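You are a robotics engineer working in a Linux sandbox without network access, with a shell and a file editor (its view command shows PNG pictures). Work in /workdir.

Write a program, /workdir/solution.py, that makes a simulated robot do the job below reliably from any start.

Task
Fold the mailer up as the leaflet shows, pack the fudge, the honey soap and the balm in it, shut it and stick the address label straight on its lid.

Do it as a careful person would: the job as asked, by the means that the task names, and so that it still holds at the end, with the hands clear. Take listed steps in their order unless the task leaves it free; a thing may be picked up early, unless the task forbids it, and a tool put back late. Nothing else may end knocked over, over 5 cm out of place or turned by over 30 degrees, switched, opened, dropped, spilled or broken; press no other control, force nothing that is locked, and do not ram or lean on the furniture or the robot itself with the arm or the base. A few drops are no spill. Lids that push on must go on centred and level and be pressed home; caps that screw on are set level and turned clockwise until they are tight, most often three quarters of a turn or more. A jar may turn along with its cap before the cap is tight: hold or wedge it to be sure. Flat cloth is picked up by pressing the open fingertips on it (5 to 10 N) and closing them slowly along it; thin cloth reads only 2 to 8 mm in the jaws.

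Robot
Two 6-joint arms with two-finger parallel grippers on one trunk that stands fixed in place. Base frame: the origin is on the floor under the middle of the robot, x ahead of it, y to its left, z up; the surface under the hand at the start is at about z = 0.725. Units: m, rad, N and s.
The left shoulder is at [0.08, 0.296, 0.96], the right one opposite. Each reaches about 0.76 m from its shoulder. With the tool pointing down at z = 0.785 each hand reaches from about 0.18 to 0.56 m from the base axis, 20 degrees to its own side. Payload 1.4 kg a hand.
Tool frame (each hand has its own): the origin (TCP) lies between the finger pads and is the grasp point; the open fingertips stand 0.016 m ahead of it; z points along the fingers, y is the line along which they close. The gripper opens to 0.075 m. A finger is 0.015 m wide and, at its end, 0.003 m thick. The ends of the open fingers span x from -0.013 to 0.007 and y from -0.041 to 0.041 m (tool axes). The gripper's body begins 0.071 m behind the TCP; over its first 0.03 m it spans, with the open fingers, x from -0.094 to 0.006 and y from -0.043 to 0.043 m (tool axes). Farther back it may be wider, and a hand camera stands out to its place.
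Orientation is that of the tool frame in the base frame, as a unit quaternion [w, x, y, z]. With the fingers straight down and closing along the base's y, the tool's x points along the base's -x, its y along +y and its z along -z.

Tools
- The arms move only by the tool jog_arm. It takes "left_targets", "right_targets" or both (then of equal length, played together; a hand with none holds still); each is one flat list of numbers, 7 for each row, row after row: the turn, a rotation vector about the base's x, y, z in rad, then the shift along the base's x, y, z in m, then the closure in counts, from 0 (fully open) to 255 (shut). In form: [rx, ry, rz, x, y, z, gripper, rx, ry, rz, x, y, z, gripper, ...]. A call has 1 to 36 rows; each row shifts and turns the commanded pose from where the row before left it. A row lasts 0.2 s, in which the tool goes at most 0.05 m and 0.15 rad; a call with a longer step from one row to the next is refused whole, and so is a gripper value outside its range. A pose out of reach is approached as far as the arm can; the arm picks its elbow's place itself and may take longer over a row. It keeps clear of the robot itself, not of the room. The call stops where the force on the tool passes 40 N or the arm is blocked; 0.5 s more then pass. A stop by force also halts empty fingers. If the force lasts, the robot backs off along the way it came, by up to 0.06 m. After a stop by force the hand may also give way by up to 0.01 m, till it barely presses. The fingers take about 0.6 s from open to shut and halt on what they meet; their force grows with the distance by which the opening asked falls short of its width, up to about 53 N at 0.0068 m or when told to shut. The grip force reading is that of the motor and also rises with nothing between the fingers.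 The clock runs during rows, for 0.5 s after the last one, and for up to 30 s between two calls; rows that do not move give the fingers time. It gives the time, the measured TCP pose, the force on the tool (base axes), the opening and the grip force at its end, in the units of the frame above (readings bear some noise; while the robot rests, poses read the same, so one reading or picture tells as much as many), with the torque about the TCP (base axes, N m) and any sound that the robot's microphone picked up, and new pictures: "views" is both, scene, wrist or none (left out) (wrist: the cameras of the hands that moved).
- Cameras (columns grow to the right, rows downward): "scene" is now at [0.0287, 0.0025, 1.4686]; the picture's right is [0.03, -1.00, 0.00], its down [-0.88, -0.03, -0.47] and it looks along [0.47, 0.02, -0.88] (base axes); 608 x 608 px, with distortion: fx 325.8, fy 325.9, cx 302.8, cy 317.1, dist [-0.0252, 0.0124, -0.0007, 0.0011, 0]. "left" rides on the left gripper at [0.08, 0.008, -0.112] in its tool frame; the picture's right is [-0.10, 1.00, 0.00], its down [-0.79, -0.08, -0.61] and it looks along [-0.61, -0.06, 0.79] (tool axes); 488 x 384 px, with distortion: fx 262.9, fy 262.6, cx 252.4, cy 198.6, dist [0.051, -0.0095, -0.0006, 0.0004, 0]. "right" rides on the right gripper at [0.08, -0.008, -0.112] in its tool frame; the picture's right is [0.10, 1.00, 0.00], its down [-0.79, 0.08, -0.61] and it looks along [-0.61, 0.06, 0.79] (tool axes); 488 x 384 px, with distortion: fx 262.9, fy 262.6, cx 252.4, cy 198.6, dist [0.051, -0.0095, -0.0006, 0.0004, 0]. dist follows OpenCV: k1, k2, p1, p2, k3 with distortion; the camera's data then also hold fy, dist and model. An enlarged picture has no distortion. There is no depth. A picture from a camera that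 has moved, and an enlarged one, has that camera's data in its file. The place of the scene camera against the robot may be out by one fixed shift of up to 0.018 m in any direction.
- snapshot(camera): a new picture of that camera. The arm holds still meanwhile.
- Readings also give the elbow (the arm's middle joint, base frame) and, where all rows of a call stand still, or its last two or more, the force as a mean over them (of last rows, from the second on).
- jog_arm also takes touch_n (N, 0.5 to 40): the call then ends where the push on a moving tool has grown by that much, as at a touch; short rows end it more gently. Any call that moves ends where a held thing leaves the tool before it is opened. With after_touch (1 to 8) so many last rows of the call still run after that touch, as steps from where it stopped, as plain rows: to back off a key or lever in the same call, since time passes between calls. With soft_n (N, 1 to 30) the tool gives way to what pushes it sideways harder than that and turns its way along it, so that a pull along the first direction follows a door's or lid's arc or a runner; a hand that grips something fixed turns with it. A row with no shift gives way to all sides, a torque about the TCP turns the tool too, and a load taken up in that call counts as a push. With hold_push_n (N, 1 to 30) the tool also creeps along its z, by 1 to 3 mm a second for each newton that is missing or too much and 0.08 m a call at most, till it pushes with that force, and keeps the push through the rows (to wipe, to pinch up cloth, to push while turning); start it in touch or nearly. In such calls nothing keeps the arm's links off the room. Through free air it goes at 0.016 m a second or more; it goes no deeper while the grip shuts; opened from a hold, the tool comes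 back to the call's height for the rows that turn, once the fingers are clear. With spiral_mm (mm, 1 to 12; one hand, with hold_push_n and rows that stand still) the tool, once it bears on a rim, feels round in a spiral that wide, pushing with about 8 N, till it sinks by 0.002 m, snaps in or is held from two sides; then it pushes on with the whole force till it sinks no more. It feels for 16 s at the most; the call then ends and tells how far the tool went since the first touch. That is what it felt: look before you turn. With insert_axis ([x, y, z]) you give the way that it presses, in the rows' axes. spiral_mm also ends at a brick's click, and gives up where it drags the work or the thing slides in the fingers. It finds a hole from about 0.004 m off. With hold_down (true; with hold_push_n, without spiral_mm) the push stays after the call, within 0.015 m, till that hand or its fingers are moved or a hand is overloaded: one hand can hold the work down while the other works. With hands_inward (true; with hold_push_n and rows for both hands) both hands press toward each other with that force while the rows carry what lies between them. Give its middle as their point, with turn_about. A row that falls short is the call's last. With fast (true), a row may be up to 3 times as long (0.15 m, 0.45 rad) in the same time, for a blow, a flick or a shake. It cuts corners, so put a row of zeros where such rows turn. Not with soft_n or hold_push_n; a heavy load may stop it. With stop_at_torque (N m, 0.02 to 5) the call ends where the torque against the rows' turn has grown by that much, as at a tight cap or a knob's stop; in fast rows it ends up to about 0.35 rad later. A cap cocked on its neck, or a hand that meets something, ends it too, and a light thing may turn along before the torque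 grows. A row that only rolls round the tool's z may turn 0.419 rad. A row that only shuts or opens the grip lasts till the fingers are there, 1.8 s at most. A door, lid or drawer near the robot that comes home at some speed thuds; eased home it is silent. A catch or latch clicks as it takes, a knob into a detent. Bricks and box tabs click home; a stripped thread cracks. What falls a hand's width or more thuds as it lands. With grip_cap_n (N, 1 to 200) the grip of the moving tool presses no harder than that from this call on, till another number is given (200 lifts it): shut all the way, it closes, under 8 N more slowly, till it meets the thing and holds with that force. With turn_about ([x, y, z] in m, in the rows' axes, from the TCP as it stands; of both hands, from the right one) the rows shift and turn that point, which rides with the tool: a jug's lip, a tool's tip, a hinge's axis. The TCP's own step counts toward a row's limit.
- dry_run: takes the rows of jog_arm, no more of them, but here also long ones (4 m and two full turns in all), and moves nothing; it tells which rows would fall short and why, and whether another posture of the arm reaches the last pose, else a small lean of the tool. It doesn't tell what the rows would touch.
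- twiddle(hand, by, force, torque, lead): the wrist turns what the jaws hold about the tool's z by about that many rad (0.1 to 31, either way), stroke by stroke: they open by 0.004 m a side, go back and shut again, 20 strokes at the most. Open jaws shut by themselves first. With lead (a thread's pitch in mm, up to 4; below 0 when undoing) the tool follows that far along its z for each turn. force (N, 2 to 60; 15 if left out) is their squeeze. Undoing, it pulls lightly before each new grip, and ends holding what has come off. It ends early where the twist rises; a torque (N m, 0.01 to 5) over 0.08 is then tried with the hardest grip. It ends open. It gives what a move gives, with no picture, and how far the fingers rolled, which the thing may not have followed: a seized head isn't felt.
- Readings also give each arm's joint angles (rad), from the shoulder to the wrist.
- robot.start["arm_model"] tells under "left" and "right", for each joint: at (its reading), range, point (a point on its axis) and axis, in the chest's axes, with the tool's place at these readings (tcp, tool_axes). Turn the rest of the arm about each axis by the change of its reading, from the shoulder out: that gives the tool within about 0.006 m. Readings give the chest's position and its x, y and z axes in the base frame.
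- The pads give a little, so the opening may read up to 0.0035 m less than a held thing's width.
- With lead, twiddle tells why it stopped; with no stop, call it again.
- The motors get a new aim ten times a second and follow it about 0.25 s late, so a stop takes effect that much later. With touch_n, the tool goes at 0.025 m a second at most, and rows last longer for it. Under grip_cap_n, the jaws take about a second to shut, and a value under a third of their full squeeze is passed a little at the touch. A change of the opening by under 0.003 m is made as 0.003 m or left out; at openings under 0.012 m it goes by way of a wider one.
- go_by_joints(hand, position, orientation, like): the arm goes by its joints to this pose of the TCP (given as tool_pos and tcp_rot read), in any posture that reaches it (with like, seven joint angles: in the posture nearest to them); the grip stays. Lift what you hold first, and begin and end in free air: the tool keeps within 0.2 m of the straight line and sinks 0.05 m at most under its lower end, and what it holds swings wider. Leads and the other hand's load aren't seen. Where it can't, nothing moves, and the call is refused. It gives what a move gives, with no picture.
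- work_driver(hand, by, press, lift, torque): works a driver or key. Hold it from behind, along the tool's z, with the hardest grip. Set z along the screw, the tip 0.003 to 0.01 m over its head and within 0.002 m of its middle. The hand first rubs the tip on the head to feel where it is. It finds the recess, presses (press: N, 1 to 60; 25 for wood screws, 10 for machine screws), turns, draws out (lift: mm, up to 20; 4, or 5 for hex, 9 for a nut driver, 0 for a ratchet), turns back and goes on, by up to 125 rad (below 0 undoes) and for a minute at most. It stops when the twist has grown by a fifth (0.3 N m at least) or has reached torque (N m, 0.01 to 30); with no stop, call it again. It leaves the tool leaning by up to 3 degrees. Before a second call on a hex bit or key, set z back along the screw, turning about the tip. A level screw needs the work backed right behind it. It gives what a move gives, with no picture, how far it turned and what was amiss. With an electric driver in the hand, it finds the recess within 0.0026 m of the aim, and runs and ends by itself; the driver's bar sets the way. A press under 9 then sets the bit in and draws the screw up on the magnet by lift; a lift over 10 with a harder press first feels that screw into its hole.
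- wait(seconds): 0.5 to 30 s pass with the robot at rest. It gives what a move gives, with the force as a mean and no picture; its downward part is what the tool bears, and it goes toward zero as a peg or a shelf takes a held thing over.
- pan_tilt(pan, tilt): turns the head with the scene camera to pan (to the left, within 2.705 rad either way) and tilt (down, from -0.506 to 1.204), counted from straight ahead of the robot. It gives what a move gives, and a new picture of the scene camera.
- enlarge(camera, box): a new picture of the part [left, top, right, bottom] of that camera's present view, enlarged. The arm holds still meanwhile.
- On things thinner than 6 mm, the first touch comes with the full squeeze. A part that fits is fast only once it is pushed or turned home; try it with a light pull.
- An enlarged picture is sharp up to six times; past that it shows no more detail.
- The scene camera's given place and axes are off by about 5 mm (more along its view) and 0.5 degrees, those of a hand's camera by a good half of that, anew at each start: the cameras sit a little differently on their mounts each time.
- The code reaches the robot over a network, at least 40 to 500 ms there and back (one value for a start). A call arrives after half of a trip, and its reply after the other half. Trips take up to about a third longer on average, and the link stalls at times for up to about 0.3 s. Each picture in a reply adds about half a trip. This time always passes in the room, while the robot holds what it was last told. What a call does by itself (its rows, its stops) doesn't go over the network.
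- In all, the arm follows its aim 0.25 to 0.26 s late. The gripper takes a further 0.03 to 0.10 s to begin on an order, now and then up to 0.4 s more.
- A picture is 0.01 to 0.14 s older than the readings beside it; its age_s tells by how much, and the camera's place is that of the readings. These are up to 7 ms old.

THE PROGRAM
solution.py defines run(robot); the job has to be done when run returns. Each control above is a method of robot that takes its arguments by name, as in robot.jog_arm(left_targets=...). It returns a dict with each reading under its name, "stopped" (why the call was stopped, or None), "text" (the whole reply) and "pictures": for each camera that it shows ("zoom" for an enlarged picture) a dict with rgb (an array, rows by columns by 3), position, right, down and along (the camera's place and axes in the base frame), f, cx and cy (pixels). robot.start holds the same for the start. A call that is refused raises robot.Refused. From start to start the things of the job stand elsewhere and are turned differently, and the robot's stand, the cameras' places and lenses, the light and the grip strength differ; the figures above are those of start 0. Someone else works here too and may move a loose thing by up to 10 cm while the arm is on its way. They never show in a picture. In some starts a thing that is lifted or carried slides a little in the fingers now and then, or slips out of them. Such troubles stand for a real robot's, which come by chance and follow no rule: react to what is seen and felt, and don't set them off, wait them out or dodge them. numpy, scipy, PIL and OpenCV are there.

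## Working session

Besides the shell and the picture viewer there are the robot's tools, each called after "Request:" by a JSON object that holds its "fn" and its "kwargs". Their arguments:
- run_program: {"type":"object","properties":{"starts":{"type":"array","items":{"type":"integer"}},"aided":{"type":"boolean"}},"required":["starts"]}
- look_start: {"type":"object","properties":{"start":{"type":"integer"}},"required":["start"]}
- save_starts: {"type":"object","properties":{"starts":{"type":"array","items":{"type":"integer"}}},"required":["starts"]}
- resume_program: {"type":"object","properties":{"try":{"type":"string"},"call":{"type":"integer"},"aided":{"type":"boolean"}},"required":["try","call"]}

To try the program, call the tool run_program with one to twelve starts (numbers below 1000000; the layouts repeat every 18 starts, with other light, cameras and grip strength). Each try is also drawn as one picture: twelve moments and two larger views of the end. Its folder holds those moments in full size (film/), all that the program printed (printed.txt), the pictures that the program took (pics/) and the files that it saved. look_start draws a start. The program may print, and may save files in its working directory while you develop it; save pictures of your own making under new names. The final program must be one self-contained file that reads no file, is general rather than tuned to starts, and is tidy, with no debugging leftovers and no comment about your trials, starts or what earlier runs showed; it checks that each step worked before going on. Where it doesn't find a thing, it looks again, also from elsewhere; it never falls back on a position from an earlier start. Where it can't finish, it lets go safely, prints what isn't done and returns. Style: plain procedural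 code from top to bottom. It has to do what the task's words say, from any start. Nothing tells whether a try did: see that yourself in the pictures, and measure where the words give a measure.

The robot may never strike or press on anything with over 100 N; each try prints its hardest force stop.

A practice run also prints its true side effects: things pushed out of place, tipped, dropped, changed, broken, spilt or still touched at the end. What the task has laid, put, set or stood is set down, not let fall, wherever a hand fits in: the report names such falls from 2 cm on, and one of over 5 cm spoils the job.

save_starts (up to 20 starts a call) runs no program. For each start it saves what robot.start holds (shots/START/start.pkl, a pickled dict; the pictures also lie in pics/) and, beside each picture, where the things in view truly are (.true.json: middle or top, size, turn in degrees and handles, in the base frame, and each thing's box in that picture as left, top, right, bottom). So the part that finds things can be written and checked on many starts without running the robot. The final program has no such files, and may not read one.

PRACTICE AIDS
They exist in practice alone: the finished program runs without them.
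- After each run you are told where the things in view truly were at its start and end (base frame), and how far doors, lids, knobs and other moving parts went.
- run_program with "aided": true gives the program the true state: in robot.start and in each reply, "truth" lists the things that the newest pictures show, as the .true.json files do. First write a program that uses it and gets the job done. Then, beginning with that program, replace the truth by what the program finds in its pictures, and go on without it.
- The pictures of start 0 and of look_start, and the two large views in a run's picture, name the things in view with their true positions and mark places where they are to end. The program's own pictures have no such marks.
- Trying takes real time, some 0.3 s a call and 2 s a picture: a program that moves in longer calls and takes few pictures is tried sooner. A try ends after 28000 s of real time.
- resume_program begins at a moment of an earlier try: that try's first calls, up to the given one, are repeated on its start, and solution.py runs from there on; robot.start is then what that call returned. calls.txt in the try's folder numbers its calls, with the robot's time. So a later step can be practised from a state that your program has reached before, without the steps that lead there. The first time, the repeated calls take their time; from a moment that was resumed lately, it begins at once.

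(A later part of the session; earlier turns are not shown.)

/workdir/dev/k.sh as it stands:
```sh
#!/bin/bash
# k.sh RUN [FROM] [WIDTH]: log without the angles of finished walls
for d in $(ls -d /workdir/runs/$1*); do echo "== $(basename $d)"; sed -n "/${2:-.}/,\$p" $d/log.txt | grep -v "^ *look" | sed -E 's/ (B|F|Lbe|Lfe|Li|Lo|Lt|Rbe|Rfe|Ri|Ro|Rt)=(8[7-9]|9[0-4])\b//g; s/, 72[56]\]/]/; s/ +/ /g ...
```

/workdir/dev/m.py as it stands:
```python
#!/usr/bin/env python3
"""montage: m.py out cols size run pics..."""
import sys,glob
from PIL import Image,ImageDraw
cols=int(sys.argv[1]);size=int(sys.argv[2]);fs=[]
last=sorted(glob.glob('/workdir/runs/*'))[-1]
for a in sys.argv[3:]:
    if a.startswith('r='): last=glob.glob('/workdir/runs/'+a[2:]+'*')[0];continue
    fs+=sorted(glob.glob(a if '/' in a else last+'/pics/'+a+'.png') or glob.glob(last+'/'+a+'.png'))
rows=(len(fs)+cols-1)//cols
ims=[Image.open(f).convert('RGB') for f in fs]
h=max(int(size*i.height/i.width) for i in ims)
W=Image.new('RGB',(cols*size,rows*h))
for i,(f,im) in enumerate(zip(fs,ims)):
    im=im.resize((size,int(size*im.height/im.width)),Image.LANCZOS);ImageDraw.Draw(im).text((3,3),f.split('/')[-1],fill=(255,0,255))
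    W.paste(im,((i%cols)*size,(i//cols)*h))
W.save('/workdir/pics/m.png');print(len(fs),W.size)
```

Request:
{"fn": "run_program", "kwargs": {"starts": [21,25,26,29,30,31], "aided": true}}

```text
start 21: the program ran to its end; ended at 1423 s after 740 calls; force stops 1, the hardest at 49 N; side effects: none; picture: runs/123_start21/film.png
truly, at the start (base frame, m): mailer middle [0.273, -0.121, 0.726], turned -97.0 degrees; fudge middle [0.429, 0.136, 0.734], turned -81.0 degrees; mailer inside top [0.277, -0.121, 0.728], turned -97.0 degrees; honey soap middle [0.207, 0.241, 0.734], turned 128.0 degrees; balm middle [0.36, 0.41, 0.734], turned 176.0 degrees; address label middle [0.34, -0.417, 0.8], turned -118.0 degrees; mailer back wall middle [0.36, -0.131, 0.726], turned to -0.0 degrees (shut 90.0, open 0.0); mailer right back ear middle [0.345, -0.245, 0.726], turned to 0.0 degrees (shut 90.0, open 0.0); mailer lid middle [0.446, -0.141, 0.726], turned to -0.0 degrees (shut 90.0, open 0.0); mailer right lid wing middle [0.434, -0.246, 0.726], turned to 0.0 degrees (shut 90.0, open 0.0); mailer right outer wall middle [0.258, -0.245, 0.726], turned to -0.0 degrees (shut 90.0, open 0.0); mailer left back ear middle [0.372, -0.017, 0.726], turned to 0.0 degrees (shut 90.0, open 0.0); mailer right wall top middle [0.254, -0.279, 0.726], turned to 0.0 degrees (shut 90.0, open 0.0); mailer left lid wing middle [0.459, -0.037, 0.726], turned to 0.0 degrees (shut 90.0, open 0.0); mailer tuck flap middle [0.528, -0.151, 0.726], turned to -0.0 degrees (shut 90.0, open 0.0); mailer front wall middle [0.186, -0.11, 0.726], turned to 0.0 degrees (shut 90.0, open 0.0)
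truly, at the end (base frame, m): mailer middle [0.405, 0.021, 0.726], turned -91.0 degrees; balm middle [0.413, 0.071, 0.737], turned 86.0 degrees; address label middle [0.407, 0.0, 0.789], turned -91.0 degrees; label feeder middle [0.376, -0.436, 0.762], turned -118.0 degrees; mailer left wall top middle [0.407, 0.112, 0.789], turned to 90.7 degrees (shut 90.0, open 0.0); mailer left front ear middle [0.375, 0.112, 0.757], turned to 89.5 degrees (shut 90.0, open 0.0)
truly, parts that move: mailer back wall turns from 90 (shut) to 0 (open) degrees: -0 at the start, -0.1 to 152.7 on the way, 91.1 at the end; mailer right back ear turns from 90 (shut) to 0 (open) degrees: 0 at the start, -27.6 to 147.2 on the way, 89.5 at the end; mailer lid turns from 90 (shut) to 0 (open) degrees: -0 at the start, -48.9 to 91.4 on the way, 91.2 at the end; mailer right lid wing turns from 90 (shut) to 0 (open) degrees: 0 at the start, 0 to 147.3 on the way, 89 at the end; mailer right outer wall turns from 90 (shut) to 0 (open) degrees: -0 at the start, -0.1 to 90.4 on the way, 89.6 at the end; mailer left back ear turns from 90 (shut) to 0 (open) degrees: 0 at the start, -43.5 to 147.2 on the way, 89.5 at the end; mailer right wall top turns from 90 (shut) to 0 (open) degrees: 0 at the start, 0 to 99.4 on the way, 92.1 at the end; mailer left lid wing turns from 90 (shut) to 0 (open) degrees: 0 at the start, 0 to 162.4 on the way, 93.6 at the end
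FAILED raise the back wall stopped in row 6 (right hand): the force on the tool passed its limit at 49 N (the readings are from
ALL DONE

start 25: the program ran to its end; ended at 1067 s after 618 calls; force stops 0; side effects: none; picture: runs/123_start25/film.png
truly, at the start (base frame, m): mailer middle [0.317, -0.015, 0.726], turned -88.0 degrees; fudge middle [0.572, 0.225, 0.734], turned -130.0 degrees; mailer inside top [0.321, -0.015, 0.728], turned -88.0 degrees; honey soap middle [0.409, 0.222, 0.734], turned 0.0 degrees; balm middle [0.288, 0.313, 0.734], turned -154.0 degrees; address label middle [0.557, -0.433, 0.8], turned -54.0 degrees; mailer left inner wall middle [0.311, 0.179, 0.726], turned to 0.0 degrees (shut 90.0, open 0.0); mailer left wall top middle [0.312, 0.145, 0.726], turned to 0.0 degrees (shut 90.0, open 0.0); mailer left outer wall middle [0.313, 0.11, 0.726], turned to -0.0 degrees (shut 90.0, open 0.0); mailer left back ear middle [0.4, 0.103, 0.726], turned to 0.0 degrees (shut 90.0, open 0.0); mailer left front ear middle [0.227, 0.098, 0.726], turned to -0.0 degrees (shut 90.0, open 0.0); mailer left lid wing middle [0.489, 0.096, 0.726], turned to 0.0 degrees (shut 90.0, open 0.0); mailer front wall middle [0.23, -0.017, 0.726], turned to 0.0 degrees (shut 90.0, open 0.0); mailer right front ear middle [0.234, -0.132, 0.726], turned to -0.0 degrees (shut 90.0, open 0.0); mailer back wall middle [0.405, -0.012, 0.726], turned to -0.0 degrees (shut 90.0, open 0.0); mailer right outer wall middle [0.321, -0.14, 0.726], turned to -0.0 degrees (shut 90.0, open 0.0)
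truly, at the end (base frame, m): mailer middle [0.419, -0.01, 0.726], turned -86.0 degrees; balm middle [0.421, 0.042, 0.737], turned 62.0 degrees; address label middle [0.422, -0.03, 0.79], turned -86.0 degrees; label feeder middle [0.59, -0.409, 0.762], turned -54.0 degrees
truly, parts that move: mailer left inner wall turns from 90 (shut) to 0 (open) degrees: 0 at the start, 0 to 109.2 on the way, 92.3 at the end; mailer left wall top turns from 90 (shut) to 0 (open) degrees: 0 at the start, 0 to 98.1 on the way, 87 at the end; mailer left outer wall turns from 90 (shut) to 0 (open) degrees: -0 at the start, -0 to 90.4 on the way, 89.6 at the end; mailer left back ear turns from 90 (shut) to 0 (open) degrees: 0 at the start, -43.5 to 150 on the way, 89.5 at the end; mailer left front ear turns from 90 (shut) to 0 (open) degrees: -0 at the start, -3.4 to 148.5 on the way, 89.5 at the end; mailer left lid wing turns from 90 (shut) to 0 (open) degrees: 0 at the start, 0 to 164.9 on the way, 93 at the end; mailer front wall turns from 90 (shut) to 0 (open) degrees: 0 at the start, 0 to 136.4 on the way, 89.3 at the end; mailer right front ear turns from 90 (shut) to 0 (open) degrees: -0 at the start, -3.4 to 149.9 on the way, 89.5 at the end
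ALL DONE

start 26: the program ran to its end; ended at 1203 s after 711 calls; force stops 0; side effects: none; picture: runs/123_start26/film.png
truly, at the start (base frame, m): mailer middle [0.393, 0.075, 0.726], turned -116.0 degrees; fudge middle [0.512, 0.471, 0.734], turned -160.0 degrees; mailer inside top [0.396, 0.074, 0.728], turned -116.0 degrees; honey soap middle [0.35, 0.381, 0.734], turned -101.0 degrees; balm middle [0.55, 0.348, 0.734], turned 62.0 degrees; address label middle [0.494, -0.265, 0.8], turned -121.0 degrees; mailer right front ear middle [0.265, 0.009, 0.726], turned to -0.0 degrees (shut 90.0, open 0.0); mailer right outer wall middle [0.338, -0.037, 0.726], turned to -0.0 degrees (shut 90.0, open 0.0); mailer right wall top middle [0.323, -0.069, 0.726], turned to 0.0 degrees (shut 90.0, open 0.0); mailer right inner wall middle [0.308, -0.1, 0.726], turned to 0.0 degrees (shut 90.0, open 0.0); mailer right back ear middle [0.421, -0.066, 0.726], turned to 0.0 degrees (shut 90.0, open 0.0); mailer front wall middle [0.314, 0.113, 0.726], turned to 0.0 degrees (shut 90.0, open 0.0); mailer back wall middle [0.472, 0.037, 0.726], turned to -0.0 degrees (shut 90.0, open 0.0); mailer right lid wing middle [0.505, -0.095, 0.726], turned to 0.0 degrees (shut 90.0, open 0.0); mailer left front ear middle [0.365, 0.216, 0.726], turned to -0.0 degrees (shut 90.0, open 0.0); mailer lid middle [0.55, 0.0, 0.726], turned to -0.0 degrees (shut 90.0, open 0.0)
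truly, at the end (base frame, m): mailer middle [0.418, 0.005, 0.726], turned -94.0 degrees; balm middle [0.427, 0.051, 0.737], turned -29.0 degrees; address label middle [0.421, -0.01, 0.789], turned -93.0 degrees; label feeder middle [0.529, -0.286, 0.762], turned -121.0 degrees
truly, parts that move: mailer right front ear turns from 90 (shut) to 0 (open) degrees: -0 at the start, -17.8 to 150.2 on the way, 89.5 at the end; mailer right outer wall turns from 90 (shut) to 0 (open) degrees: -0 at the start, -0.1 to 90.4 on the way, 89.6 at the end; mailer right wall top turns from 90 (shut) to 0 (open) degrees: 0 at the start, -0.5 to 99.4 on the way, 89.2 at the end; mailer right inner wall turns from 90 (shut) to 0 (open) degrees: 0 at the start, -0.5 to 110.9 on the way, 90.2 at the end; mailer right back ear turns from 90 (shut) to 0 (open) degrees: 0 at the start, -26.7 to 148.9 on the way, 89.5 at the end; mailer front wall turns from 90 (shut) to 0 (open) degrees: 0 at the start, 0 to 142.9 on the way, 89.3 at the end; mailer back wall turns from 90 (shut) to 0 (open) degrees: -0 at the start, -0.1 to 152.3 on the way, 91.1 at the end; mailer right lid wing turns from 90 (shut) to 0 (open) degrees: 0 at the start, -1 to 160.1 on the way, 95.1 at the end
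ALL DONE

start 29: the program ran to its end; ended at 1173 s after 665 calls; force stops 0; side effects: none; picture: runs/123_start29/film.png
truly, at the start (base frame, m): mailer middle [0.336, -0.063, 0.726], turned -81.0 degrees; fudge middle [0.367, 0.269, 0.734], turned 179.0 degrees; mailer inside top [0.34, -0.063, 0.728], turned -81.0 degrees; honey soap middle [0.537, 0.207, 0.734], turned -98.0 degrees; balm middle [0.404, 0.377, 0.734], turned -27.0 degrees; address label middle [0.537, -0.329, 0.8], turned -75.0 degrees; mailer front wall middle [0.25, -0.077, 0.726], turned to 0.0 degrees (shut 90.0, open 0.0); mailer back wall middle [0.423, -0.05, 0.726], turned to -0.0 degrees (shut 90.0, open 0.0); mailer right outer wall middle [0.356, -0.187, 0.726], turned to -0.0 degrees (shut 90.0, open 0.0); mailer right front ear middle [0.269, -0.19, 0.726], turned to -0.0 degrees (shut 90.0, open 0.0); mailer right back ear middle [0.44, -0.163, 0.726], turned to 0.0 degrees (shut 90.0, open 0.0); mailer right wall top middle [0.361, -0.221, 0.726], turned to 0.0 degrees (shut 90.0, open 0.0); mailer left outer wall middle [0.317, 0.06, 0.726], turned to -0.0 degrees (shut 90.0, open 0.0); mailer left front ear middle [0.233, 0.037, 0.726], turned to -0.0 degrees (shut 90.0, open 0.0); mailer left back ear middle [0.404, 0.064, 0.726], turned to 0.0 degrees (shut 90.0, open 0.0); mailer right inner wall middle [0.367, -0.255, 0.726], turned to 0.0 degrees (shut 90.0, open 0.0)
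truly, at the end (base frame, m): mailer middle [0.394, 0.032, 0.726], turned -91.0 degrees; balm middle [0.403, 0.078, 0.737], turned -119.0 degrees; address label middle [0.395, 0.009, 0.789], turned -91.0 degrees; label feeder middle [0.577, -0.319, 0.762], turned -75.0 degrees; mailer left wall top middle [0.396, 0.122, 0.79], turned to 87.1 degrees (shut 90.0, open 0.0); mailer left front ear middle [0.364, 0.122, 0.757], turned to 89.5 degrees (shut 90.0, open 0.0); mailer left outer wall middle [0.396, 0.125, 0.758], turned to 89.6 degrees (shut 90.0, open 0.0); mailer left inner wall middle [0.396, 0.118, 0.759], turned to 92.3 degrees (shut 90.0, open 0.0); mailer left lid wing middle [0.397, 0.111, 0.764], turned to 97.3 degrees (shut 90.0, open 0.0)
truly, parts that move: mailer front wall turns from 90 (shut) to 0 (open) degrees: 0 at the start, 0 to 141 on the way, 89.3 at the end; mailer back wall turns from 90 (shut) to 0 (open) degrees: -0 at the start, -0.1 to 152.4 on the way, 91.1 at the end; mailer right outer wall turns from 90 (shut) to 0 (open) degrees: -0 at the start, -0 to 90.4 on the way, 89.6 at the end; mailer right front ear turns from 90 (shut) to 0 (open) degrees: -0 at the start, -12.7 to 151.6 on the way, 89.5 at the end; mailer right back ear turns from 90 (shut) to 0 (open) degrees: 0 at the start, -26.8 to 150 on the way, 89.5 at the end; mailer right wall top turns from 90 (shut) to 0 (open) degrees: 0 at the start, 0 to 99.4 on the way, 91.8 at the end; mailer left outer wall turns from 90 (shut) to 0 (open) degrees: -0 at the start, -0 to 90.5 on the way, 89.6 at the end; mailer left front ear turns from 90 (shut) to 0 (open) degrees: -0 at the start, -12.7 to 148 on the way, 89.5 at the end
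FAILED pack the balm stopped in row 4 (left hand): the held thing left the tool; the commanded pose is now the measured o
ALL DONE

start 30: the program ran to its end; ended at 1197 s after 644 calls; force stops 0; side effects: none; picture: runs/123_start30/film.png
truly, at the start (base frame, m): mailer middle [0.326, -0.001, 0.726], turned -81.0 degrees; fudge middle [0.499, 0.432, 0.734], turned 77.0 degrees; mailer inside top [0.33, 0.0, 0.728], turned -81.0 degrees; honey soap middle [0.437, 0.315, 0.734], turned 29.0 degrees; balm middle [0.325, 0.306, 0.734], turned -103.0 degrees; address label middle [0.389, -0.358, 0.8], turned -53.0 degrees; mailer front wall middle [0.24, -0.014, 0.726], turned to -0.0 degrees (shut 90.0, open 0.0); mailer right front ear middle [0.258, -0.128, 0.726], turned to -0.0 degrees (shut 90.0, open 0.0); mailer left inner wall middle [0.297, 0.191, 0.726], turned to 0.0 degrees (shut 90.0, open 0.0); mailer right outer wall middle [0.345, -0.124, 0.726], turned to -0.0 degrees (shut 90.0, open 0.0); mailer left front ear middle [0.223, 0.1, 0.726], turned to -0.0 degrees (shut 90.0, open 0.0); mailer back wall middle [0.413, 0.013, 0.726], turned to -0.0 degrees (shut 90.0, open 0.0); mailer left wall top middle [0.302, 0.157, 0.726], turned to 0.0 degrees (shut 90.0, open 0.0); mailer left outer wall middle [0.307, 0.123, 0.726], turned to -0.0 degrees (shut 90.0, open 0.0); mailer right wall top middle [0.351, -0.159, 0.726], turned to 0.0 degrees (shut 90.0, open 0.0); mailer right back ear middle [0.43, -0.101, 0.726], turned to 0.0 degrees (shut 90.0, open 0.0)
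truly, at the end (base frame, m): mailer middle [0.417, 0.001, 0.726], turned -88.0 degrees; balm middle [0.422, 0.047, 0.737], turned 169.0 degrees; address label middle [0.389, -0.358, 0.8], turned -53.0 degrees; label feeder middle [0.421, -0.334, 0.762], turned -53.0 degrees; mailer left wall top middle [0.415, 0.091, 0.79], turned to 87.0 degrees (shut 90.0, open 0.0)
truly, parts that move: mailer front wall turns from 90 (shut) to 0 (open) degrees: -0 at the start, -0 to 136.2 on the way, 89.4 at the end; mailer right front ear turns from 90 (shut) to 0 (open) degrees: -0 at the start, -3.2 to 150.6 on the way, 89.5 at the end; mailer left inner wall turns from 90 (shut) to 0 (open) degrees: 0 at the start, 0 to 108.6 on the way, 92.3 at the end; mailer right outer wall turns from 90 (shut) to 0 (open) degrees: -0 at the start, -0 to 90.4 on the way, 89.6 at the end; mailer left front ear turns from 90 (shut) to 0 (open) degrees: -0 at the start, -3.2 to 150.1 on the way, 89.5 at the end; mailer back wall turns from 90 (shut) to 0 (open) degrees: -0 at the start, -0.1 to 152.6 on the way, 90.9 at the end; mailer left wall top turns from 90 (shut) to 0 (open) degrees: 0 at the start, 0 to 98.2 on the way, 87 at the end; mailer left outer wall turns from 90 (shut) to 0 (open) degrees: -0 at the start, -0 to 90.4 on the way, 89.6 at the end
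FAILED stick the label on the label is out of reach
FAILED stick the label on the label is out of reach
FAILED stick the label on the label is out of reach
FAILED stick the label on the label is out of reach
GAVE UP label stick the label on

start 31: the program ran to its end; ended at 1865 s after 1107 calls; force stops 1, the hardest at 47 N; side effects: none; picture: runs/123_start31/film.png
truly, at the start (base frame, m): mailer middle [0.36, -0.066, 0.726], turned -65.0 degrees; fudge middle [0.376, 0.374, 0.734], turned -60.0 degrees; mailer inside top [0.364, -0.064, 0.728], turned -65.0 degrees; honey soap middle [0.568, 0.225, 0.734], turned 23.0 degrees; balm middle [0.228, 0.334, 0.734], turned 83.0 degrees; address label middle [0.426, -0.395, 0.8], turned -76.0 degrees; mailer left inner wall middle [0.279, 0.11, 0.726], turned to 0.0 degrees (shut 90.0, open 0.0); mailer left back ear middle [0.391, 0.075, 0.726], turned to 0.0 degrees (shut 90.0, open 0.0); mailer left wall top middle [0.293, 0.079, 0.726], turned to 0.0 degrees (shut 90.0, open 0.0); mailer left lid wing middle [0.475, 0.103, 0.726], turned to 0.0 degrees (shut 90.0, open 0.0); mailer left outer wall middle [0.308, 0.048, 0.726], turned to -0.0 degrees (shut 90.0, open 0.0); mailer front wall middle [0.281, -0.103, 0.726], turned to 0.0 degrees (shut 90.0, open 0.0); mailer left front ear middle [0.233, 0.002, 0.726], turned to -0.0 degrees (shut 90.0, open 0.0); mailer right front ear middle [0.33, -0.207, 0.726], turned to -0.0 degrees (shut 90.0, open 0.0); mailer back wall middle [0.44, -0.029, 0.726], turned to -0.0 degrees (shut 90.0, open 0.0); mailer right outer wall middle [0.413, -0.179, 0.726], turned to -0.0 degrees (shut 90.0, open 0.0)
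truly, at the end (base frame, m): mailer middle [0.372, -0.017, 0.726], turned -92.0 degrees; balm middle [0.38, 0.029, 0.737], turned -66.0 degrees; address label middle [0.426, -0.395, 0.8], turned -76.0 degrees; label feeder middle [0.465, -0.386, 0.762], turned -76.0 degrees; mailer right wall top middle [0.369, -0.107, 0.789], turned to 92.3 degrees (shut 90.0, open 0.0)
truly, parts that move: mailer left inner wall turns from 90 (shut) to 0 (open) degrees: 0 at the start, 0 to 109.7 on the way, 95.2 at the end; mailer left back ear turns from 90 (shut) to 0 (open) degrees: 0 at the start, -42.1 to 149.8 on the way, 89.5 at the end; mailer left wall top turns from 90 (shut) to 0 (open) degrees: 0 at the start, -0.2 to 97.1 on the way, 84.1 at the end; mailer left lid wing turns from 90 (shut) to 0 (open) degrees: 0 at the start, 0 to 162.4 on the way, 92 at the end; mailer left outer wall turns from 90 (shut) to 0 (open) degrees: -0 at the start, -0.1 to 90.5 on the way, 89.6 at the end; mailer front wall turns from 90 (shut) to 0 (open) degrees: 0 at the start, 0 to 143 on the way, 89.3 at the end; mailer left front ear turns from 90 (shut) to 0 (open) degrees: -0 at the start, -17.9 to 147.6 on the way, 89.5 at the end; mailer right front ear turns from 90 (shut) to 0 (open) degrees: -0 at the start, -17.9 to 150.8 on the way, 89.5 at the end
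FAILED make room the left hand does not hold the fudge (it is 0.0 mm open)
FAILED make room the left hand does not hold the fudge (it is 61.6 mm open)
FAILED make room stopped in row 4 (left hand): the held thing left the tool; the commanded pose is now the measured o
FAILED pack the fudge stopped in row 3 (left hand): the force on the tool passed its limit at 47 N (the readings are from 
FAILED stick the label on the label is not on the lid
FAILED stick the label on the label is not on the lid
FAILED stick the label on the label is not on the lid
FAILED stick the label on the label is not on the lid
GAVE UP label stick the label on
```

```bash
cd /workdir; F='stands|place|drag|hover|LAB|slide|on lid|Could|MARK|SHORT|stop|found|aside|drawb|inside|in hand| G '; echo 31; grep -E "$F" runs/123_start31/log.txt | cut -c1-170 | sed -E 's/ +/ /g' | awk '/MARK ready/{s=1} /MARK rside/{s=0} !s' | head -75; echo 30; grep -E "$F" runs/123_start30/log.txt | cut -c1-200 | sed -n '/MARK lwing/,$p' | head -12
```

```text
31
 found fudge [391.2 385. ] 119 0.74
 found soap [579.3 233.6] 22 0.63
 found balm [243.6 347.6] 0 0.53
 found label [624.8 -70.8] 88 0.34
cpu 2.8 MARK cal left call 33 t 38.8
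cpu 2.6 MARK calibrate call 55 t 71.3
 place [325.8 121.6 11. ] 5.8 staying inf 80 [(1, ['lift_lid', 'lead', 'move', 'mime'], 6, 3)]
 hover fudge 0.83 [-1.1 1.1 1.2] 1 pitch 20 comfort 15
Could not make room: the left hand does not hold the fudge (it is 0.0 mm open).
 place [325.8 121.6 11. ] 5.8 staying inf 80 [(1, ['lift_lid', 'lead', 'move', 'mime'], 6, 3)]
 hover fudge 0.0 [0. 0. 0.] 0 pitch 20 comfort 15
 found fudge [439.8 480.8] 93 0.37
 hover fudge 0.0 [ 0. -8. 0.] 0 pitch 20 comfort 15
 found fudge [435.2 482.7] 91 0.39
 hover fudge 0.2 [ 9.6 24.4 3.1] 12 pitch 20 comfort 15
 found fudge [436.6 481. ] 92 0.38
Could not make room: the left hand does not hold the fudge (it is 61.6 mm open).
 place [325.8 121.6 11. ] 5.8 staying inf 80 [(1, ['lift_lid', 'lead', 'move', 'mime'], 6, 3)]
 hover balm 0.73 [3.7 3. 0.8] 0 pitch 20 comfort 15
 [stop] 114 stopped in row 4 (left hand): the held thing left the tool; the commanded pose is now the measured one
Could not make room: stopped in row 4 (left hand): the held thing left the tool; the commanded pose is now the measured one.
 place [325.8 121.6 11. ] 5.8 staying inf 80 [(1, ['lift_lid', 'lead', 'move', 'mime'], 6, 3)]
 found balm [246.6 348.6] 0 0.55
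 hover balm 0.71 [2.9 3. 0.7] 0 pitch 20 comfort 15
 drawbacks 55 [35. inf] 89
 aside balm [300. 420.] 90
 hover soap 0.7 [6.2 3.4 0.3] 2 pitch 20 comfort 15
 drawbacks 157 [43. inf] 73
 aside soap [570. 450.] 0
 drag {'left': (30, 125, 0, 0), 'right': (30, 125, 0, 14)} False 1754.8105862363986 0.0
 drag {'left': (30, 125, 0, 0), 'right': (30, 125, 0, 14)} True 3.3007379057718325 0.0
cpu 2.5 MARK rside call 550 t 996.7
cpu 0.2 MARK topack call 551 t 996.7
 found fudge [466.8 480.7] 91 0.38
 hover fudge 0.14 [ 6.9 13.6 0.8] 1 pitch 30 comfort 15
 found fudge [466.3 480.5] 90 0.38
 [stop] 568 stopped in row 3 (left hand): the force on the tool passed its limit at 47 N (the readings are from after the stop); the commanded pose is now the mea
Could not pack the fudge: stopped in row 3 (left hand): the force on the tool passed its limit at 47 N (the readings are from after the stop); the commanded pose is now t
 found fudge [435.5 489.6] 104 0.73
 hover fudge 0.88 [ 4.7 -2.7 2.3] 0 pitch 30 comfort 15
 in hand fudge 0.39 [-7.6 -2. -0.2]
 tip [ 4.9 -41.7 111.2] G held fudge [ 5.2 -43.6 102.5] 0 t12 honey soap [191. 415.9 8.5] -6 t0 balm [-73.7 465.2 8.5] 80 t0
 inside fudge 0.72 [ 6.6 -47.6] 0
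 G fudge fudge [ 6.8 -48.8 11.5] 1 t0 honey soap [190. 416. 8.5] -6 t0 balm [-74.7 465.3 8.5] 80 t0
cpu 3.9 MARK fudge call 597 t 1062.2
 found soap [563.8 446. ] -2 0.52
 hover soap 0.56 [4.5 5.3 4. ] 0 pitch 30 comfort 15
 in hand soap 0.67 [ 4.4 -0.2 1.7]
 tip [ 4.7 14.5 107.9] G held fudge [ 6.8 -48.8 11.5] 1 t0 honey soap [ 5.3 14.6 112.5] 0 t0 balm [-74.7 465.3 8.5] 80 t0
 inside soap 0.42 [2.8 2.9] 4
 G soap fudge [ 6.9 -47.8 12.5] 1 t0 honey soap [ 3.3 2.7 12.5] 6 t0 balm [-74.6 466.3 9.5] 80 t0
cpu 2.3 MARK soap call 621 t 1100.4
 found balm [297.8 477.4] 0 0.77
 hover balm 0.81 [3.5 0.6 3.1] 0 pitch 12 comfort 15
 inside balm 0.4 [ 5. 50.5] 0
 G balm fudge [ 6.9 -47.8 12.5] 1 t0 honey soap [ 4.2 1.6 12.5] 5 t0 balm [ 6.3 48.6 12.5] -65 t0
 inside balm 0.42 [ 8.4 42.9] 0
 G balm fudge [ 6.9 -47.8 12.5] 1 t0 honey soap [ 4.9 -1.4 12.5] 1 t0 balm [ 6. 45.7 12.5] -64 t0
cpu 2.8 MARK balm call 649 t 1152.3
 stands out tuck 11184 0.0
cpu 1.3 MARK tuck call 676 t 1207.7
 place [391.7 58.2 0. ] 1.4 staying inf 76 []
cpu 2.5 MARK rwing call 711 t 1273.0
cpu 2.0 MARK lwing call 737 t 1323.4
 place [379.7 -1.8 0. ] 0.0 staying 0.2 72 []
cpu 4.6 MARK shut call 781 t 1401.2
 found label [624.8 -70. ] 87 0.35
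 hover label 0.02 [-5.1 -0.4 1.4] 3.0 (-30, -1) 15 45
 found label [624.8 -70. ] 87 0.34
 hover label 0.02 [ 0.9 0.2 -3.2] 3.0 (-30, -1) 15 45
 LAB 793 around [-1.6 -1.1 2. ] 20.2 (array([ 67.2, -375.9, 75.5]), 16, 0, [0.799, 0.801])
 LAB 796 lifted [ 1.5 0.1 -2.7] 0.0 (array([ 67.2, -375.9, 75.5]), 16, 0, [0.799, 0.801])
 slide 0.23 [-31.3 -28.7] -8.1 through 0.0
 LAB 801 above [0.2 0.7 1.5] 0.0 (array([ 67.2, -375.9, 75.5]), 16, 0, [0.799, 0.801])
 slide 0.23 [-35.5 -26.1] -8.1 through 0.0
30
cpu 1.4 MARK lwing call 540 t 933.9
  place [392.4  -7.9   4. ] 1.1 staying inf 93 [(0, ['rehearse', '<lambda>', 'label_steps', 'label_way'], 40, 39)]
cpu 17.0 MARK shut call 581 t 1020.9
  place [434.4  10.1   5. ] 0.0 staying inf 72 []
  drag {'left': (0, 70, -75, 30), 'right': (0, 70, -75, 30)} True 0.0 0.0
  drag {'left': (0, 70, -75, 30), 'right': (0, 70, -75, 30)} True 0.0 0.0
  drag {'left': (0, 70, -75, 30), 'right': (0, 70, -75, 30)} True 0.0 0.0
   found label [693.  -26.8] -86 0.29
Could not stick the label on: the label is out of reach.
   on lid 0.0 [0. 0.] -0.0
  place [434.4  10.1   5. ] inf staying inf 72 [(999, 'the label is out of reach')]
   found label [693.  -26.8] -86 0.29
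```

```bash
cd /workdir && dev/k.sh 123_start21 "MARK ready" 200 | head -24; grep -B4 -A8 "Could" runs/123_start29/log.txt | cut -c1-170; python dev/m.py 3 440 r=123_start31 failed_ready0 failed_ready1 failed_ready2 failed_fudge0 lab_around r=123_start21 failed_back0
```

```text
== 123_start21
cpu 20.8 MARK ready call 135 t 263.9
 hover fudge 0.93 [2.4 -2.6 -0.4] 0 pitch 20 comfort 15
 drawbacks 30 [inf 35.] 52
 aside fudge [450. 390.] 90
 in L [186.3 133. 0.3] aim[189.8 99.6 9.2] F[-2.7 10.8 2.9] w0.0 T 154 box[292, -20, 727],-89,0
 bent L [188.3 87.8 57.4] aim[187.5 88.4 57.2] F[-2.9 2.4 0.9] w0.0 T 156 box[292, -20, 727],-89,0 Lw=5
 SEEN [287. -22.3] 2.0 lw=4
 in L [187.3 132.1 1. ] aim[189.6 99.4 9.1] F[3.6 8.7 4.4] w0.0 T 162 box[292, -20, 727],-89,0 Lw=4
 bent L [187.7 93.3 51.8] aim[187.4 88.4 53.5] F[-5.1 3.6 -0.1] w0.0 T 164 box[292, -20, 727],-89,0 Lw=79
 SEEN [287.1 -22.1] 1.9 lw=46
 SEEN [287.1 -22.2] 1.9 lw=46
T 171 box[292, -20, 727],-89,0
 around L [186.2 105.6 27.8] aim[184. 105.8 25.8] F[-4.1 0.7 1.4] w22.1 R [-2.6 -458.7 253.9] aim[-2.7 -458. 255. ] F[-0.3 -0.5 -0.9] w0.0 T 173 box[292, -20, 727],-89,0 Lw=43
 [stop] 177 stopped in row 6 (right hand): the force on the tool passed its limit at 49 N (the readings are from after the stop); the commanded pose is now the me
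Could not raise the back wall: stopped in row 6 (right hand): the force on the tool passed its limit at 49 N (the readings are from after the stop); the commanded pose is now the measured one.
T 178 box[293, -21],-89,0 Lw=45
 SEEN stock [287.9 -23.2] 2.2 lw=46
T 190 box[293, -21, 727],-89,0
 in L [189.1 87. 8.9] aim[190.2 82.8 9.5] F[-1.9 0.6 0.2] w0.0 T 198 box[293, -21, 727],-89,0 Lw=81
 bent L [188.2 89.1 19.6] aim[187.6 88.4 18.5] F[-3.4 2.5 1.1] w0.0 T 200 box[293, -21, 727],-89,0 Lw=83
 SEEN [288. -23.1] 2.2 lw=50
 SEEN [288.1 -23. ] 2.2 lw=50
T 207 box[293, -21, 727],-89,0
cpu 2.4 MARK soap call 437 t 767.0
   found balm [407.4 377. ] 0 0.83
   hover balm 0.84 [0.2 2.6 2.4] 0 pitch 12 comfort 15
   [stop] 445 stopped in row 4 (left hand): the held thing left the tool; the commanded pose is now the measured one
Could not pack the balm: stopped in row 4 (left hand): the held thing left the tool; the commanded pose is now the measured one.
T 446  box[415, -15, 726],-84,0 B=89 F=89 Lbe=90 Lfe=90 Li=87 Lw=24 Lo=90 Lt=92 L=-26
   look 0.0026 False
  SEEN stock [418.3 -18.1] 5.8 lw=20 l=-27
T 455  box[415, -15, 726],-84,0 Rt=95
   found balm [408. 401.] 0 0.79
   hover balm 0.83 [1.2 3.4 1.1] 0 pitch 12 comfort 15
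   detour left (0, 70, 60) (0, 1) 25 22
   down L [ 7.2 46.6 12.5] aim[ 7.1 45.8 11.3] F[-2.9  3.5 -0.1] w47.7 T 468  box[415, -15, 726],-84,0 B=89 F=89 Lbe=90 Lfe=90 Li=87 Lw=24 Lo=90 Lt=92 L=-26 Ri=85
6 (1320, 880)
```

View /workdir/pics/m.png

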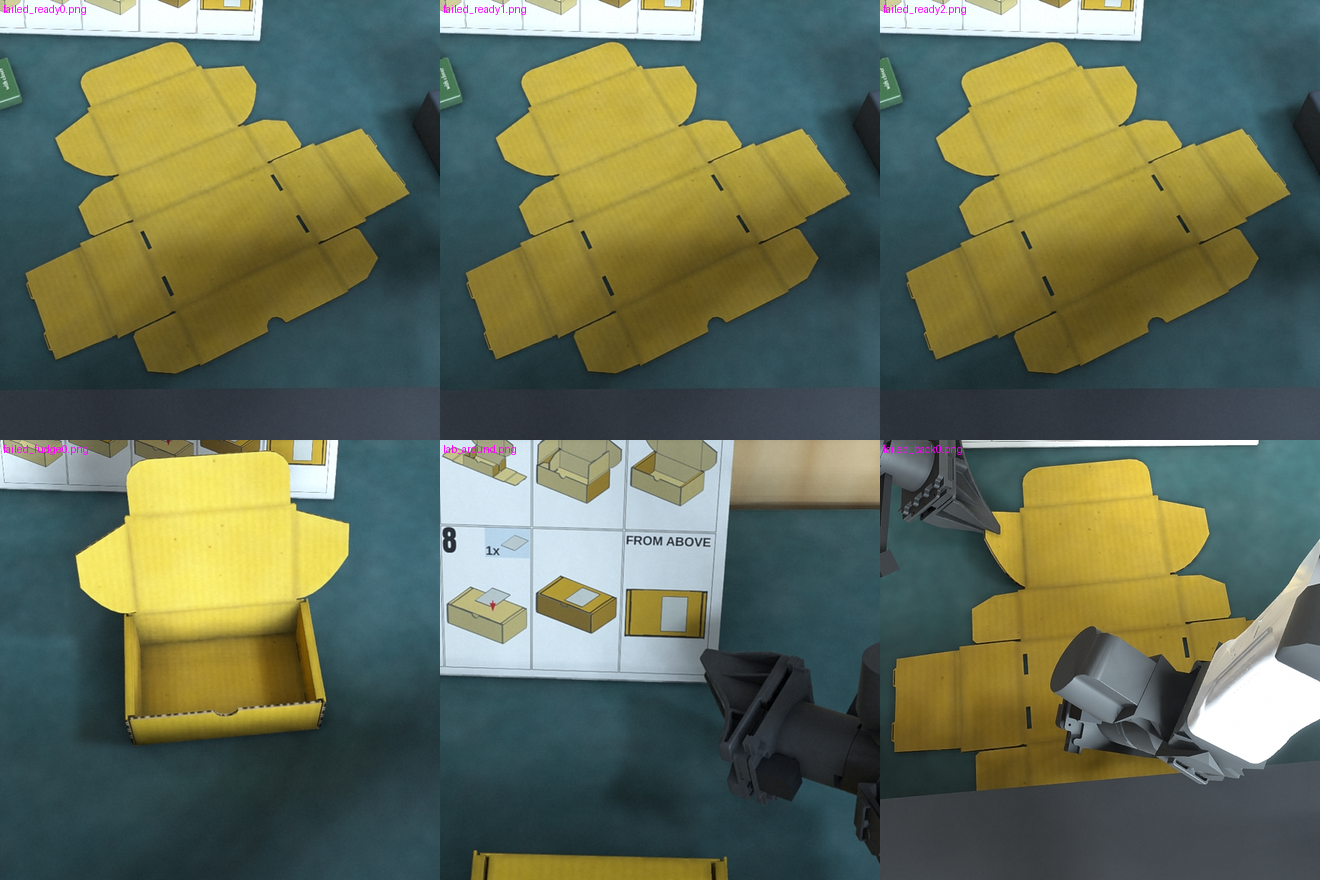

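```bash
cd /workdir && grep -h "Could" runs/123_start21/log.txt | cut -c1-400; grep "place\|drag" runs/123_start21/log.txt | head -8 | cut -c1-250; ls runs/123_start31/pics | grep png | sort -n | head -75 | tr '\n' ' '; echo;  ls runs/123_start30/pics | grep png | sort -n | tail -22 | tr '\n' ' '; head -8 runs/123_start30/log.txt
```

```text
Could not raise the back wall: stopped in row 6 (right hand): the force on the tool passed its limit at 49 N (the readings are from after the stop); the commanded pose is now the measured one.
  place [287.7 -18.4   3. ] 1.4 staying 780.8 76 []
  drag {'left': (30, 125, 0, 0), 'right': (30, 125, 0, 0)} True 0.0 0.0
  drag {'left': (30, 125, 0, 0), 'right': (30, 125, 0, 14)} True 0.0 0.0
  place [382.4   6.8   0. ] 0.0 staying 15562.9 72 []
  drag {'left': (-5, 125, -90, 14), 'right': (-5, 125, -90, 14)} True 0.0 0.0
  drag {'left': (-5, 125, -90, 14), 'right': (-5, 125, -90, 14)} True 0.0 0.0
  place [374.4  30.8  -4. ] 1.3 staying 126.0 108 []
  drag {'left': (-5, 125, -90, 14), 'right': (-5, 125, -90, 14)} True 0.0 0.0
000_left.png 000_right.png 000_scene.png 002_scene.png 003_zoom.png 004_scene.png 005_zoom.png 006_scene.png 007_zoom.png 008_scene.png 009_zoom.png 010_scene.png 011_zoom.png 013_left.png 016_left.png 018_left.png 021_left.png 023_left.png 026_left.png 028_left.png 031_left.png 033_left.png 036_left.png 038_zoom.png 041_right.png 043_right.png 046_right.png 048_right.png 051_right.png 053_right.png 056_right.png 058_right.png 060_right.png 063_right.png 065_zoom.png 066_scene.png 068_left.png 074_zoom.png 075_zoom.png 081_zoom.png 082_scene.png 084_left.png 087_scene.png 089_scene.png 090_scene.png 091_left.png 092_zoom.png 094_left.png 097_scene.png 099_scene.png 100_scene.png 101_left.png 102_zoom.png 104_left.png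 106_scene.png 108_scene.png 109_scene.png 110_left.png 111_zoom.png 117_zoom.png 118_zoom.png 124_zoom.png 125_scene.png 127_left.png 133_zoom.png 134_zoom.png 142_zoom.png 143_scene.png 144_scene.png 145_zoom.png 147_left.png 159_left.png 187_zoom.png 201_zoom.png 203_left.png 
672_zoom.png 673_zoom.png 674_zoom.png 675_zoom.png 676_scene.png 677_zoom.png 678_zoom.png 679_zoom.png 680_zoom.png 681_zoom.png 682_scene.png 683_zoom.png 684_zoom.png 685_zoom.png 686_zoom.png 687_zoom.png 688_scene.png 689_zoom.png 690_zoom.png 691_zoom.png 692_zoom.png 693_zoom.png    found fudge [511.4 443. ] 77 0.96
   found soap [449.5 326. ] 28 0.76
   found balm [337.4 317. ] 0 0.67
   found label [ 403.8 -346.4] 37 0.62
left 10 [-0.4 -0.   0.4  0.8 -0.8 -1.4  0.5 -0.5  0. ] [17.6 10.4 -1.7] [-0.2 -2.5 -4.1]
   look 0.0002 False
   blank [0.4 0. ]
cpu 2.6 MARK cal left call 33 t 38.1
```

```bash
cd /workdir && python dev/m.py 4 380 r=123_start31 010_scene 066_scene 068_left 082_scene 087_scene 090_scene 091_left 092_zoom 094_left r=123_start30 682_scene 683_zoom 011_zoom
```

```text
12 (1520, 1140)
```

View /workdir/pics/m.png

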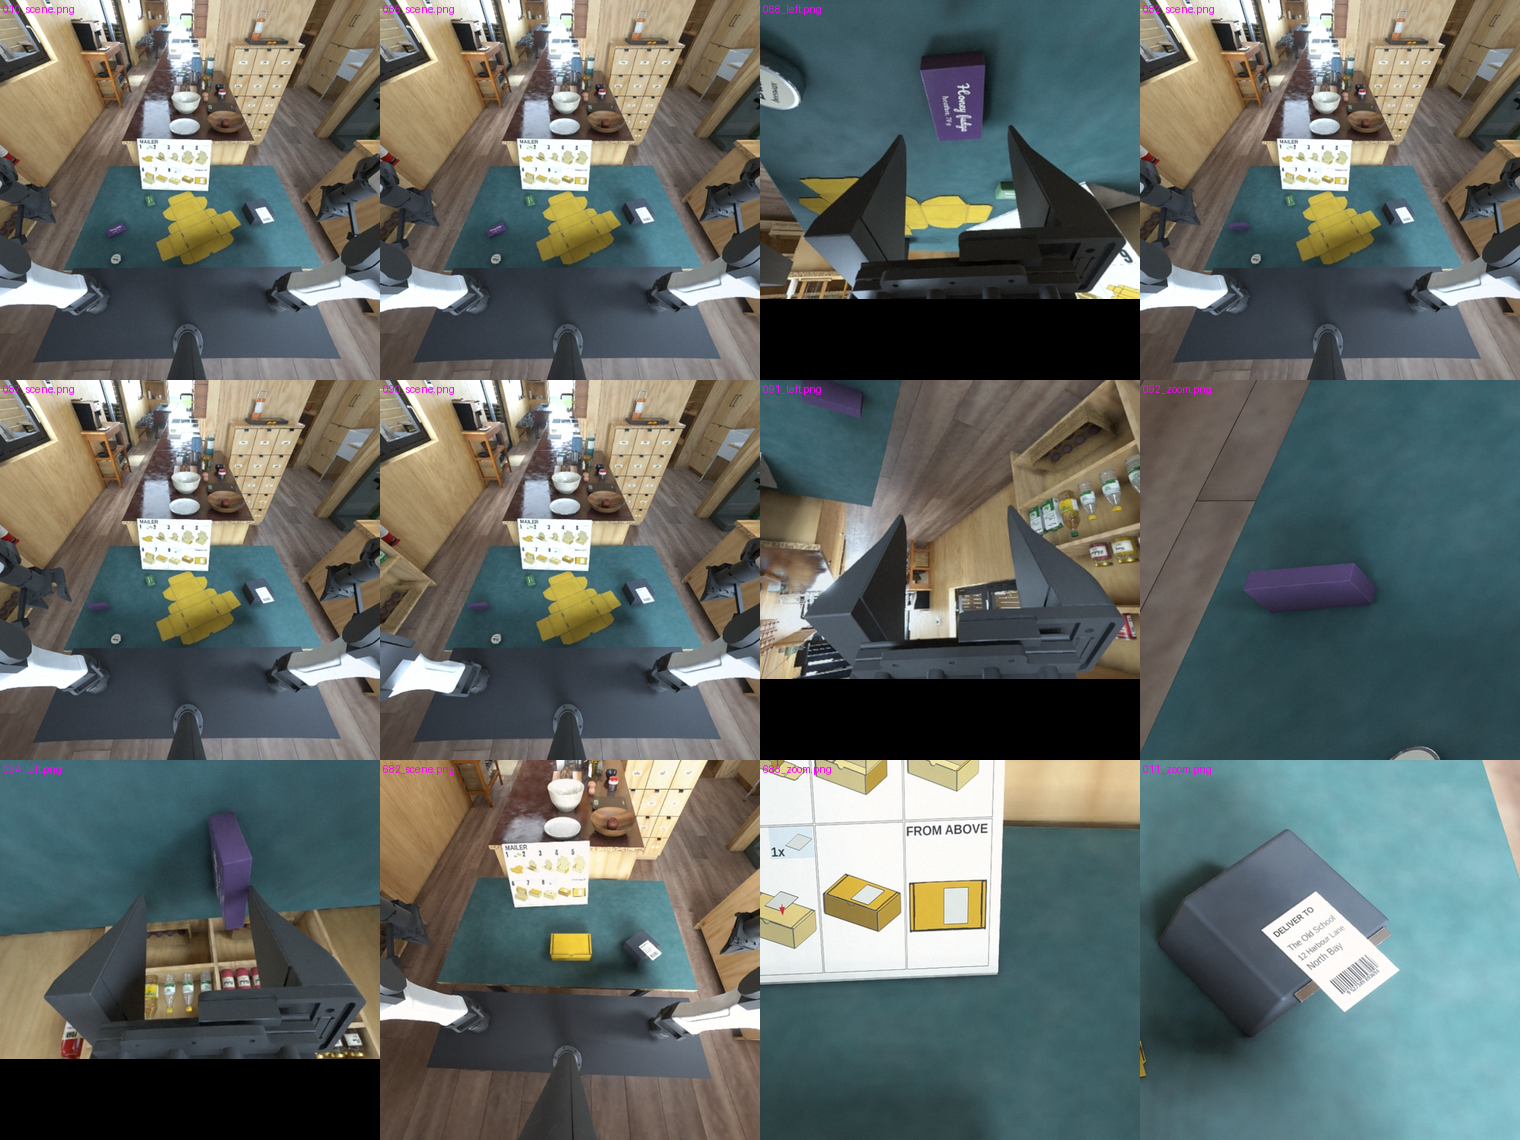

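Request:
{"fn": "save_starts", "kwargs": {"starts": [100,101,102,103,104,105,106,107,108,109,110,111,112,113,114,115,116,117,30,31]}}

```text
shots/100: start.pkl, pics/000_scene.true.json, pics/000_right.true.json, pics/000_left.true.json
shots/101: start.pkl, pics/000_scene.true.json, pics/000_right.true.json, pics/000_left.true.json
shots/102: start.pkl, pics/000_scene.true.json, pics/000_right.true.json, pics/000_left.true.json
shots/103: start.pkl, pics/000_scene.true.json, pics/000_right.true.json, pics/000_left.true.json
shots/104: start.pkl, pics/000_scene.true.json, pics/000_right.true.json, pics/000_left.true.json
shots/105: start.pkl, pics/000_scene.true.json, pics/000_right.true.json, pics/000_left.true.json
shots/106: start.pkl, pics/000_scene.true.json, pics/000_right.true.json, pics/000_left.true.json
shots/107: start.pkl, pics/000_scene.true.json, pics/000_right.true.json, pics/000_left.true.json
shots/108: start.pkl, pics/000_scene.true.json, pics/000_right.true.json, pics/000_left.true.json
shots/109: start.pkl, pics/000_scene.true.json, pics/000_right.true.json, pics/000_left.true.json
shots/110: start.pkl, pics/000_scene.true.json, pics/000_right.true.json, pics/000_left.true.json
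shots/111: start.pkl, pics/000_scene.true.json, pics/000_right.true.json, pics/000_left.true.json
shots/112: start.pkl, pics/000_scene.true.json, pics/000_right.true.json, pics/000_left.true.json
shots/113: start.pkl, pics/000_scene.true.json, pics/000_right.true.json, pics/000_left.true.json
shots/114: start.pkl, pics/000_scene.true.json, pics/000_right.true.json, pics/000_left.true.json
shots/115: start.pkl, pics/000_scene.true.json, pics/000_right.true.json, pics/000_left.true.json
shots/116: start.pkl, pics/000_scene.true.json, pics/000_right.true.json, pics/000_left.true.json
shots/117: start.pkl, pics/000_scene.true.json, pics/000_right.true.json, pics/000_left.true.json
shots/30: start.pkl, pics/000_scene.true.json, pics/000_right.true.json, pics/000_left.true.json
shots/31: start.pkl, pics/000_scene.true.json, pics/000_right.true.json, pics/000_left.true.json
```

```bash
cd /workdir && sed -n '53,75p' runs/123_start31/calls.txt | tr '\n' ';'; echo; cat dev/o24.py | head -20 | cut -c1-200; ls shots | tr '\n' ' '; cat runs/123_start31/pics/010_scene.json | cut -c1-400
```

```text
53 68.2 s snapshot;54 71.3 s jog_arm;55 71.4 s enlarge;56 83.0 s snapshot;57 86.6 s jog_arm;58 86.7 s snapshot;59 88.3 s jog_arm;60 89.3 s jog_arm;61 94.5 s jog_arm;62 94.6 s enlarge;63 94.8 s enlarge;64 95.7 s jog_arm;65 96.7 s jog_arm;66 98.7 s jog_arm;67 102.0 s jog_arm;68 102.0 s enlarge;69 113.2 s snapshot;70 116.7 s jog_arm;71 116.8 s snapshot;72 120.1 s jog_arm;73 120.2 s snapshot;74 122.4 s jog_arm;75 123.7 s pan_tilt;
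exec(open('/workdir/dev/off.py').read())
def things(n):
    d=json.load(open(glob.glob(f'/workdir/shots/{n}/pics/*scene*.true.json')[0]))
    d=d if isinstance(d,list) else d['things']
    return {t['name']:t for t in d}
def pinch(L,al,be,flip):
    return L@shift(-32,0,0)@turn(Y,al)@turn(Z,be)@turn(X,90*flip)@hand((0,0,0),0,90)
shut={n:90.0 for n in PANELS}
if __name__=="__main__":
  Ls=[]
  for n in range(18):
    t=things(n); l=t.get('address label'); m=t['mailer']
    if l is None: print(n,'no label'); continue
    L=shift(1e3*np.array(l['centre']))@turn(Z,l['yaw']+90); Ls.append(L)
    print(n,'mailer',np.round(1e3*np.array(m['centre'][:2])),m['yaw']+90,'label',L[:2,3],l['yaw']+90, *[f"{k[-5:]} {np.round(1e3*np.array(t[k]['centre'][:2])).astype(int)} {t[k]['yaw']:.0f}" for k in 
  for flip in (1,-1):
    for al in (15,30,45):
      row=[]
      for be in (-60,-30,0,30,45,60,75,90):
        ok=sum(min(gaps("right",pinch(L,al,be,flip),20,None,None)[0].values())>3 for L in Ls)
0 1 10 100 101 102 103 104 105 106 107 108 109 11 110 111 112 113 114 115 116 117 12 13 14 15 16 17 2 3 30 31 4 5 6 7 8 9 {"position": [0.0404, -0.0004, 1.4803], "right": [-0.0039, -1.0, 0.0], "down": [-0.8037, 0.0031, -0.595], "along": [0.595, -0.0023, -0.8037], "f": 244.0, "cx": 302.8, "cy": 317.1, "fy": 244.1, "dist": [-0.0252, 0.0124, -0.0007, 0.0011, 0], "model": "radial", "age_s": 0.046}
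```

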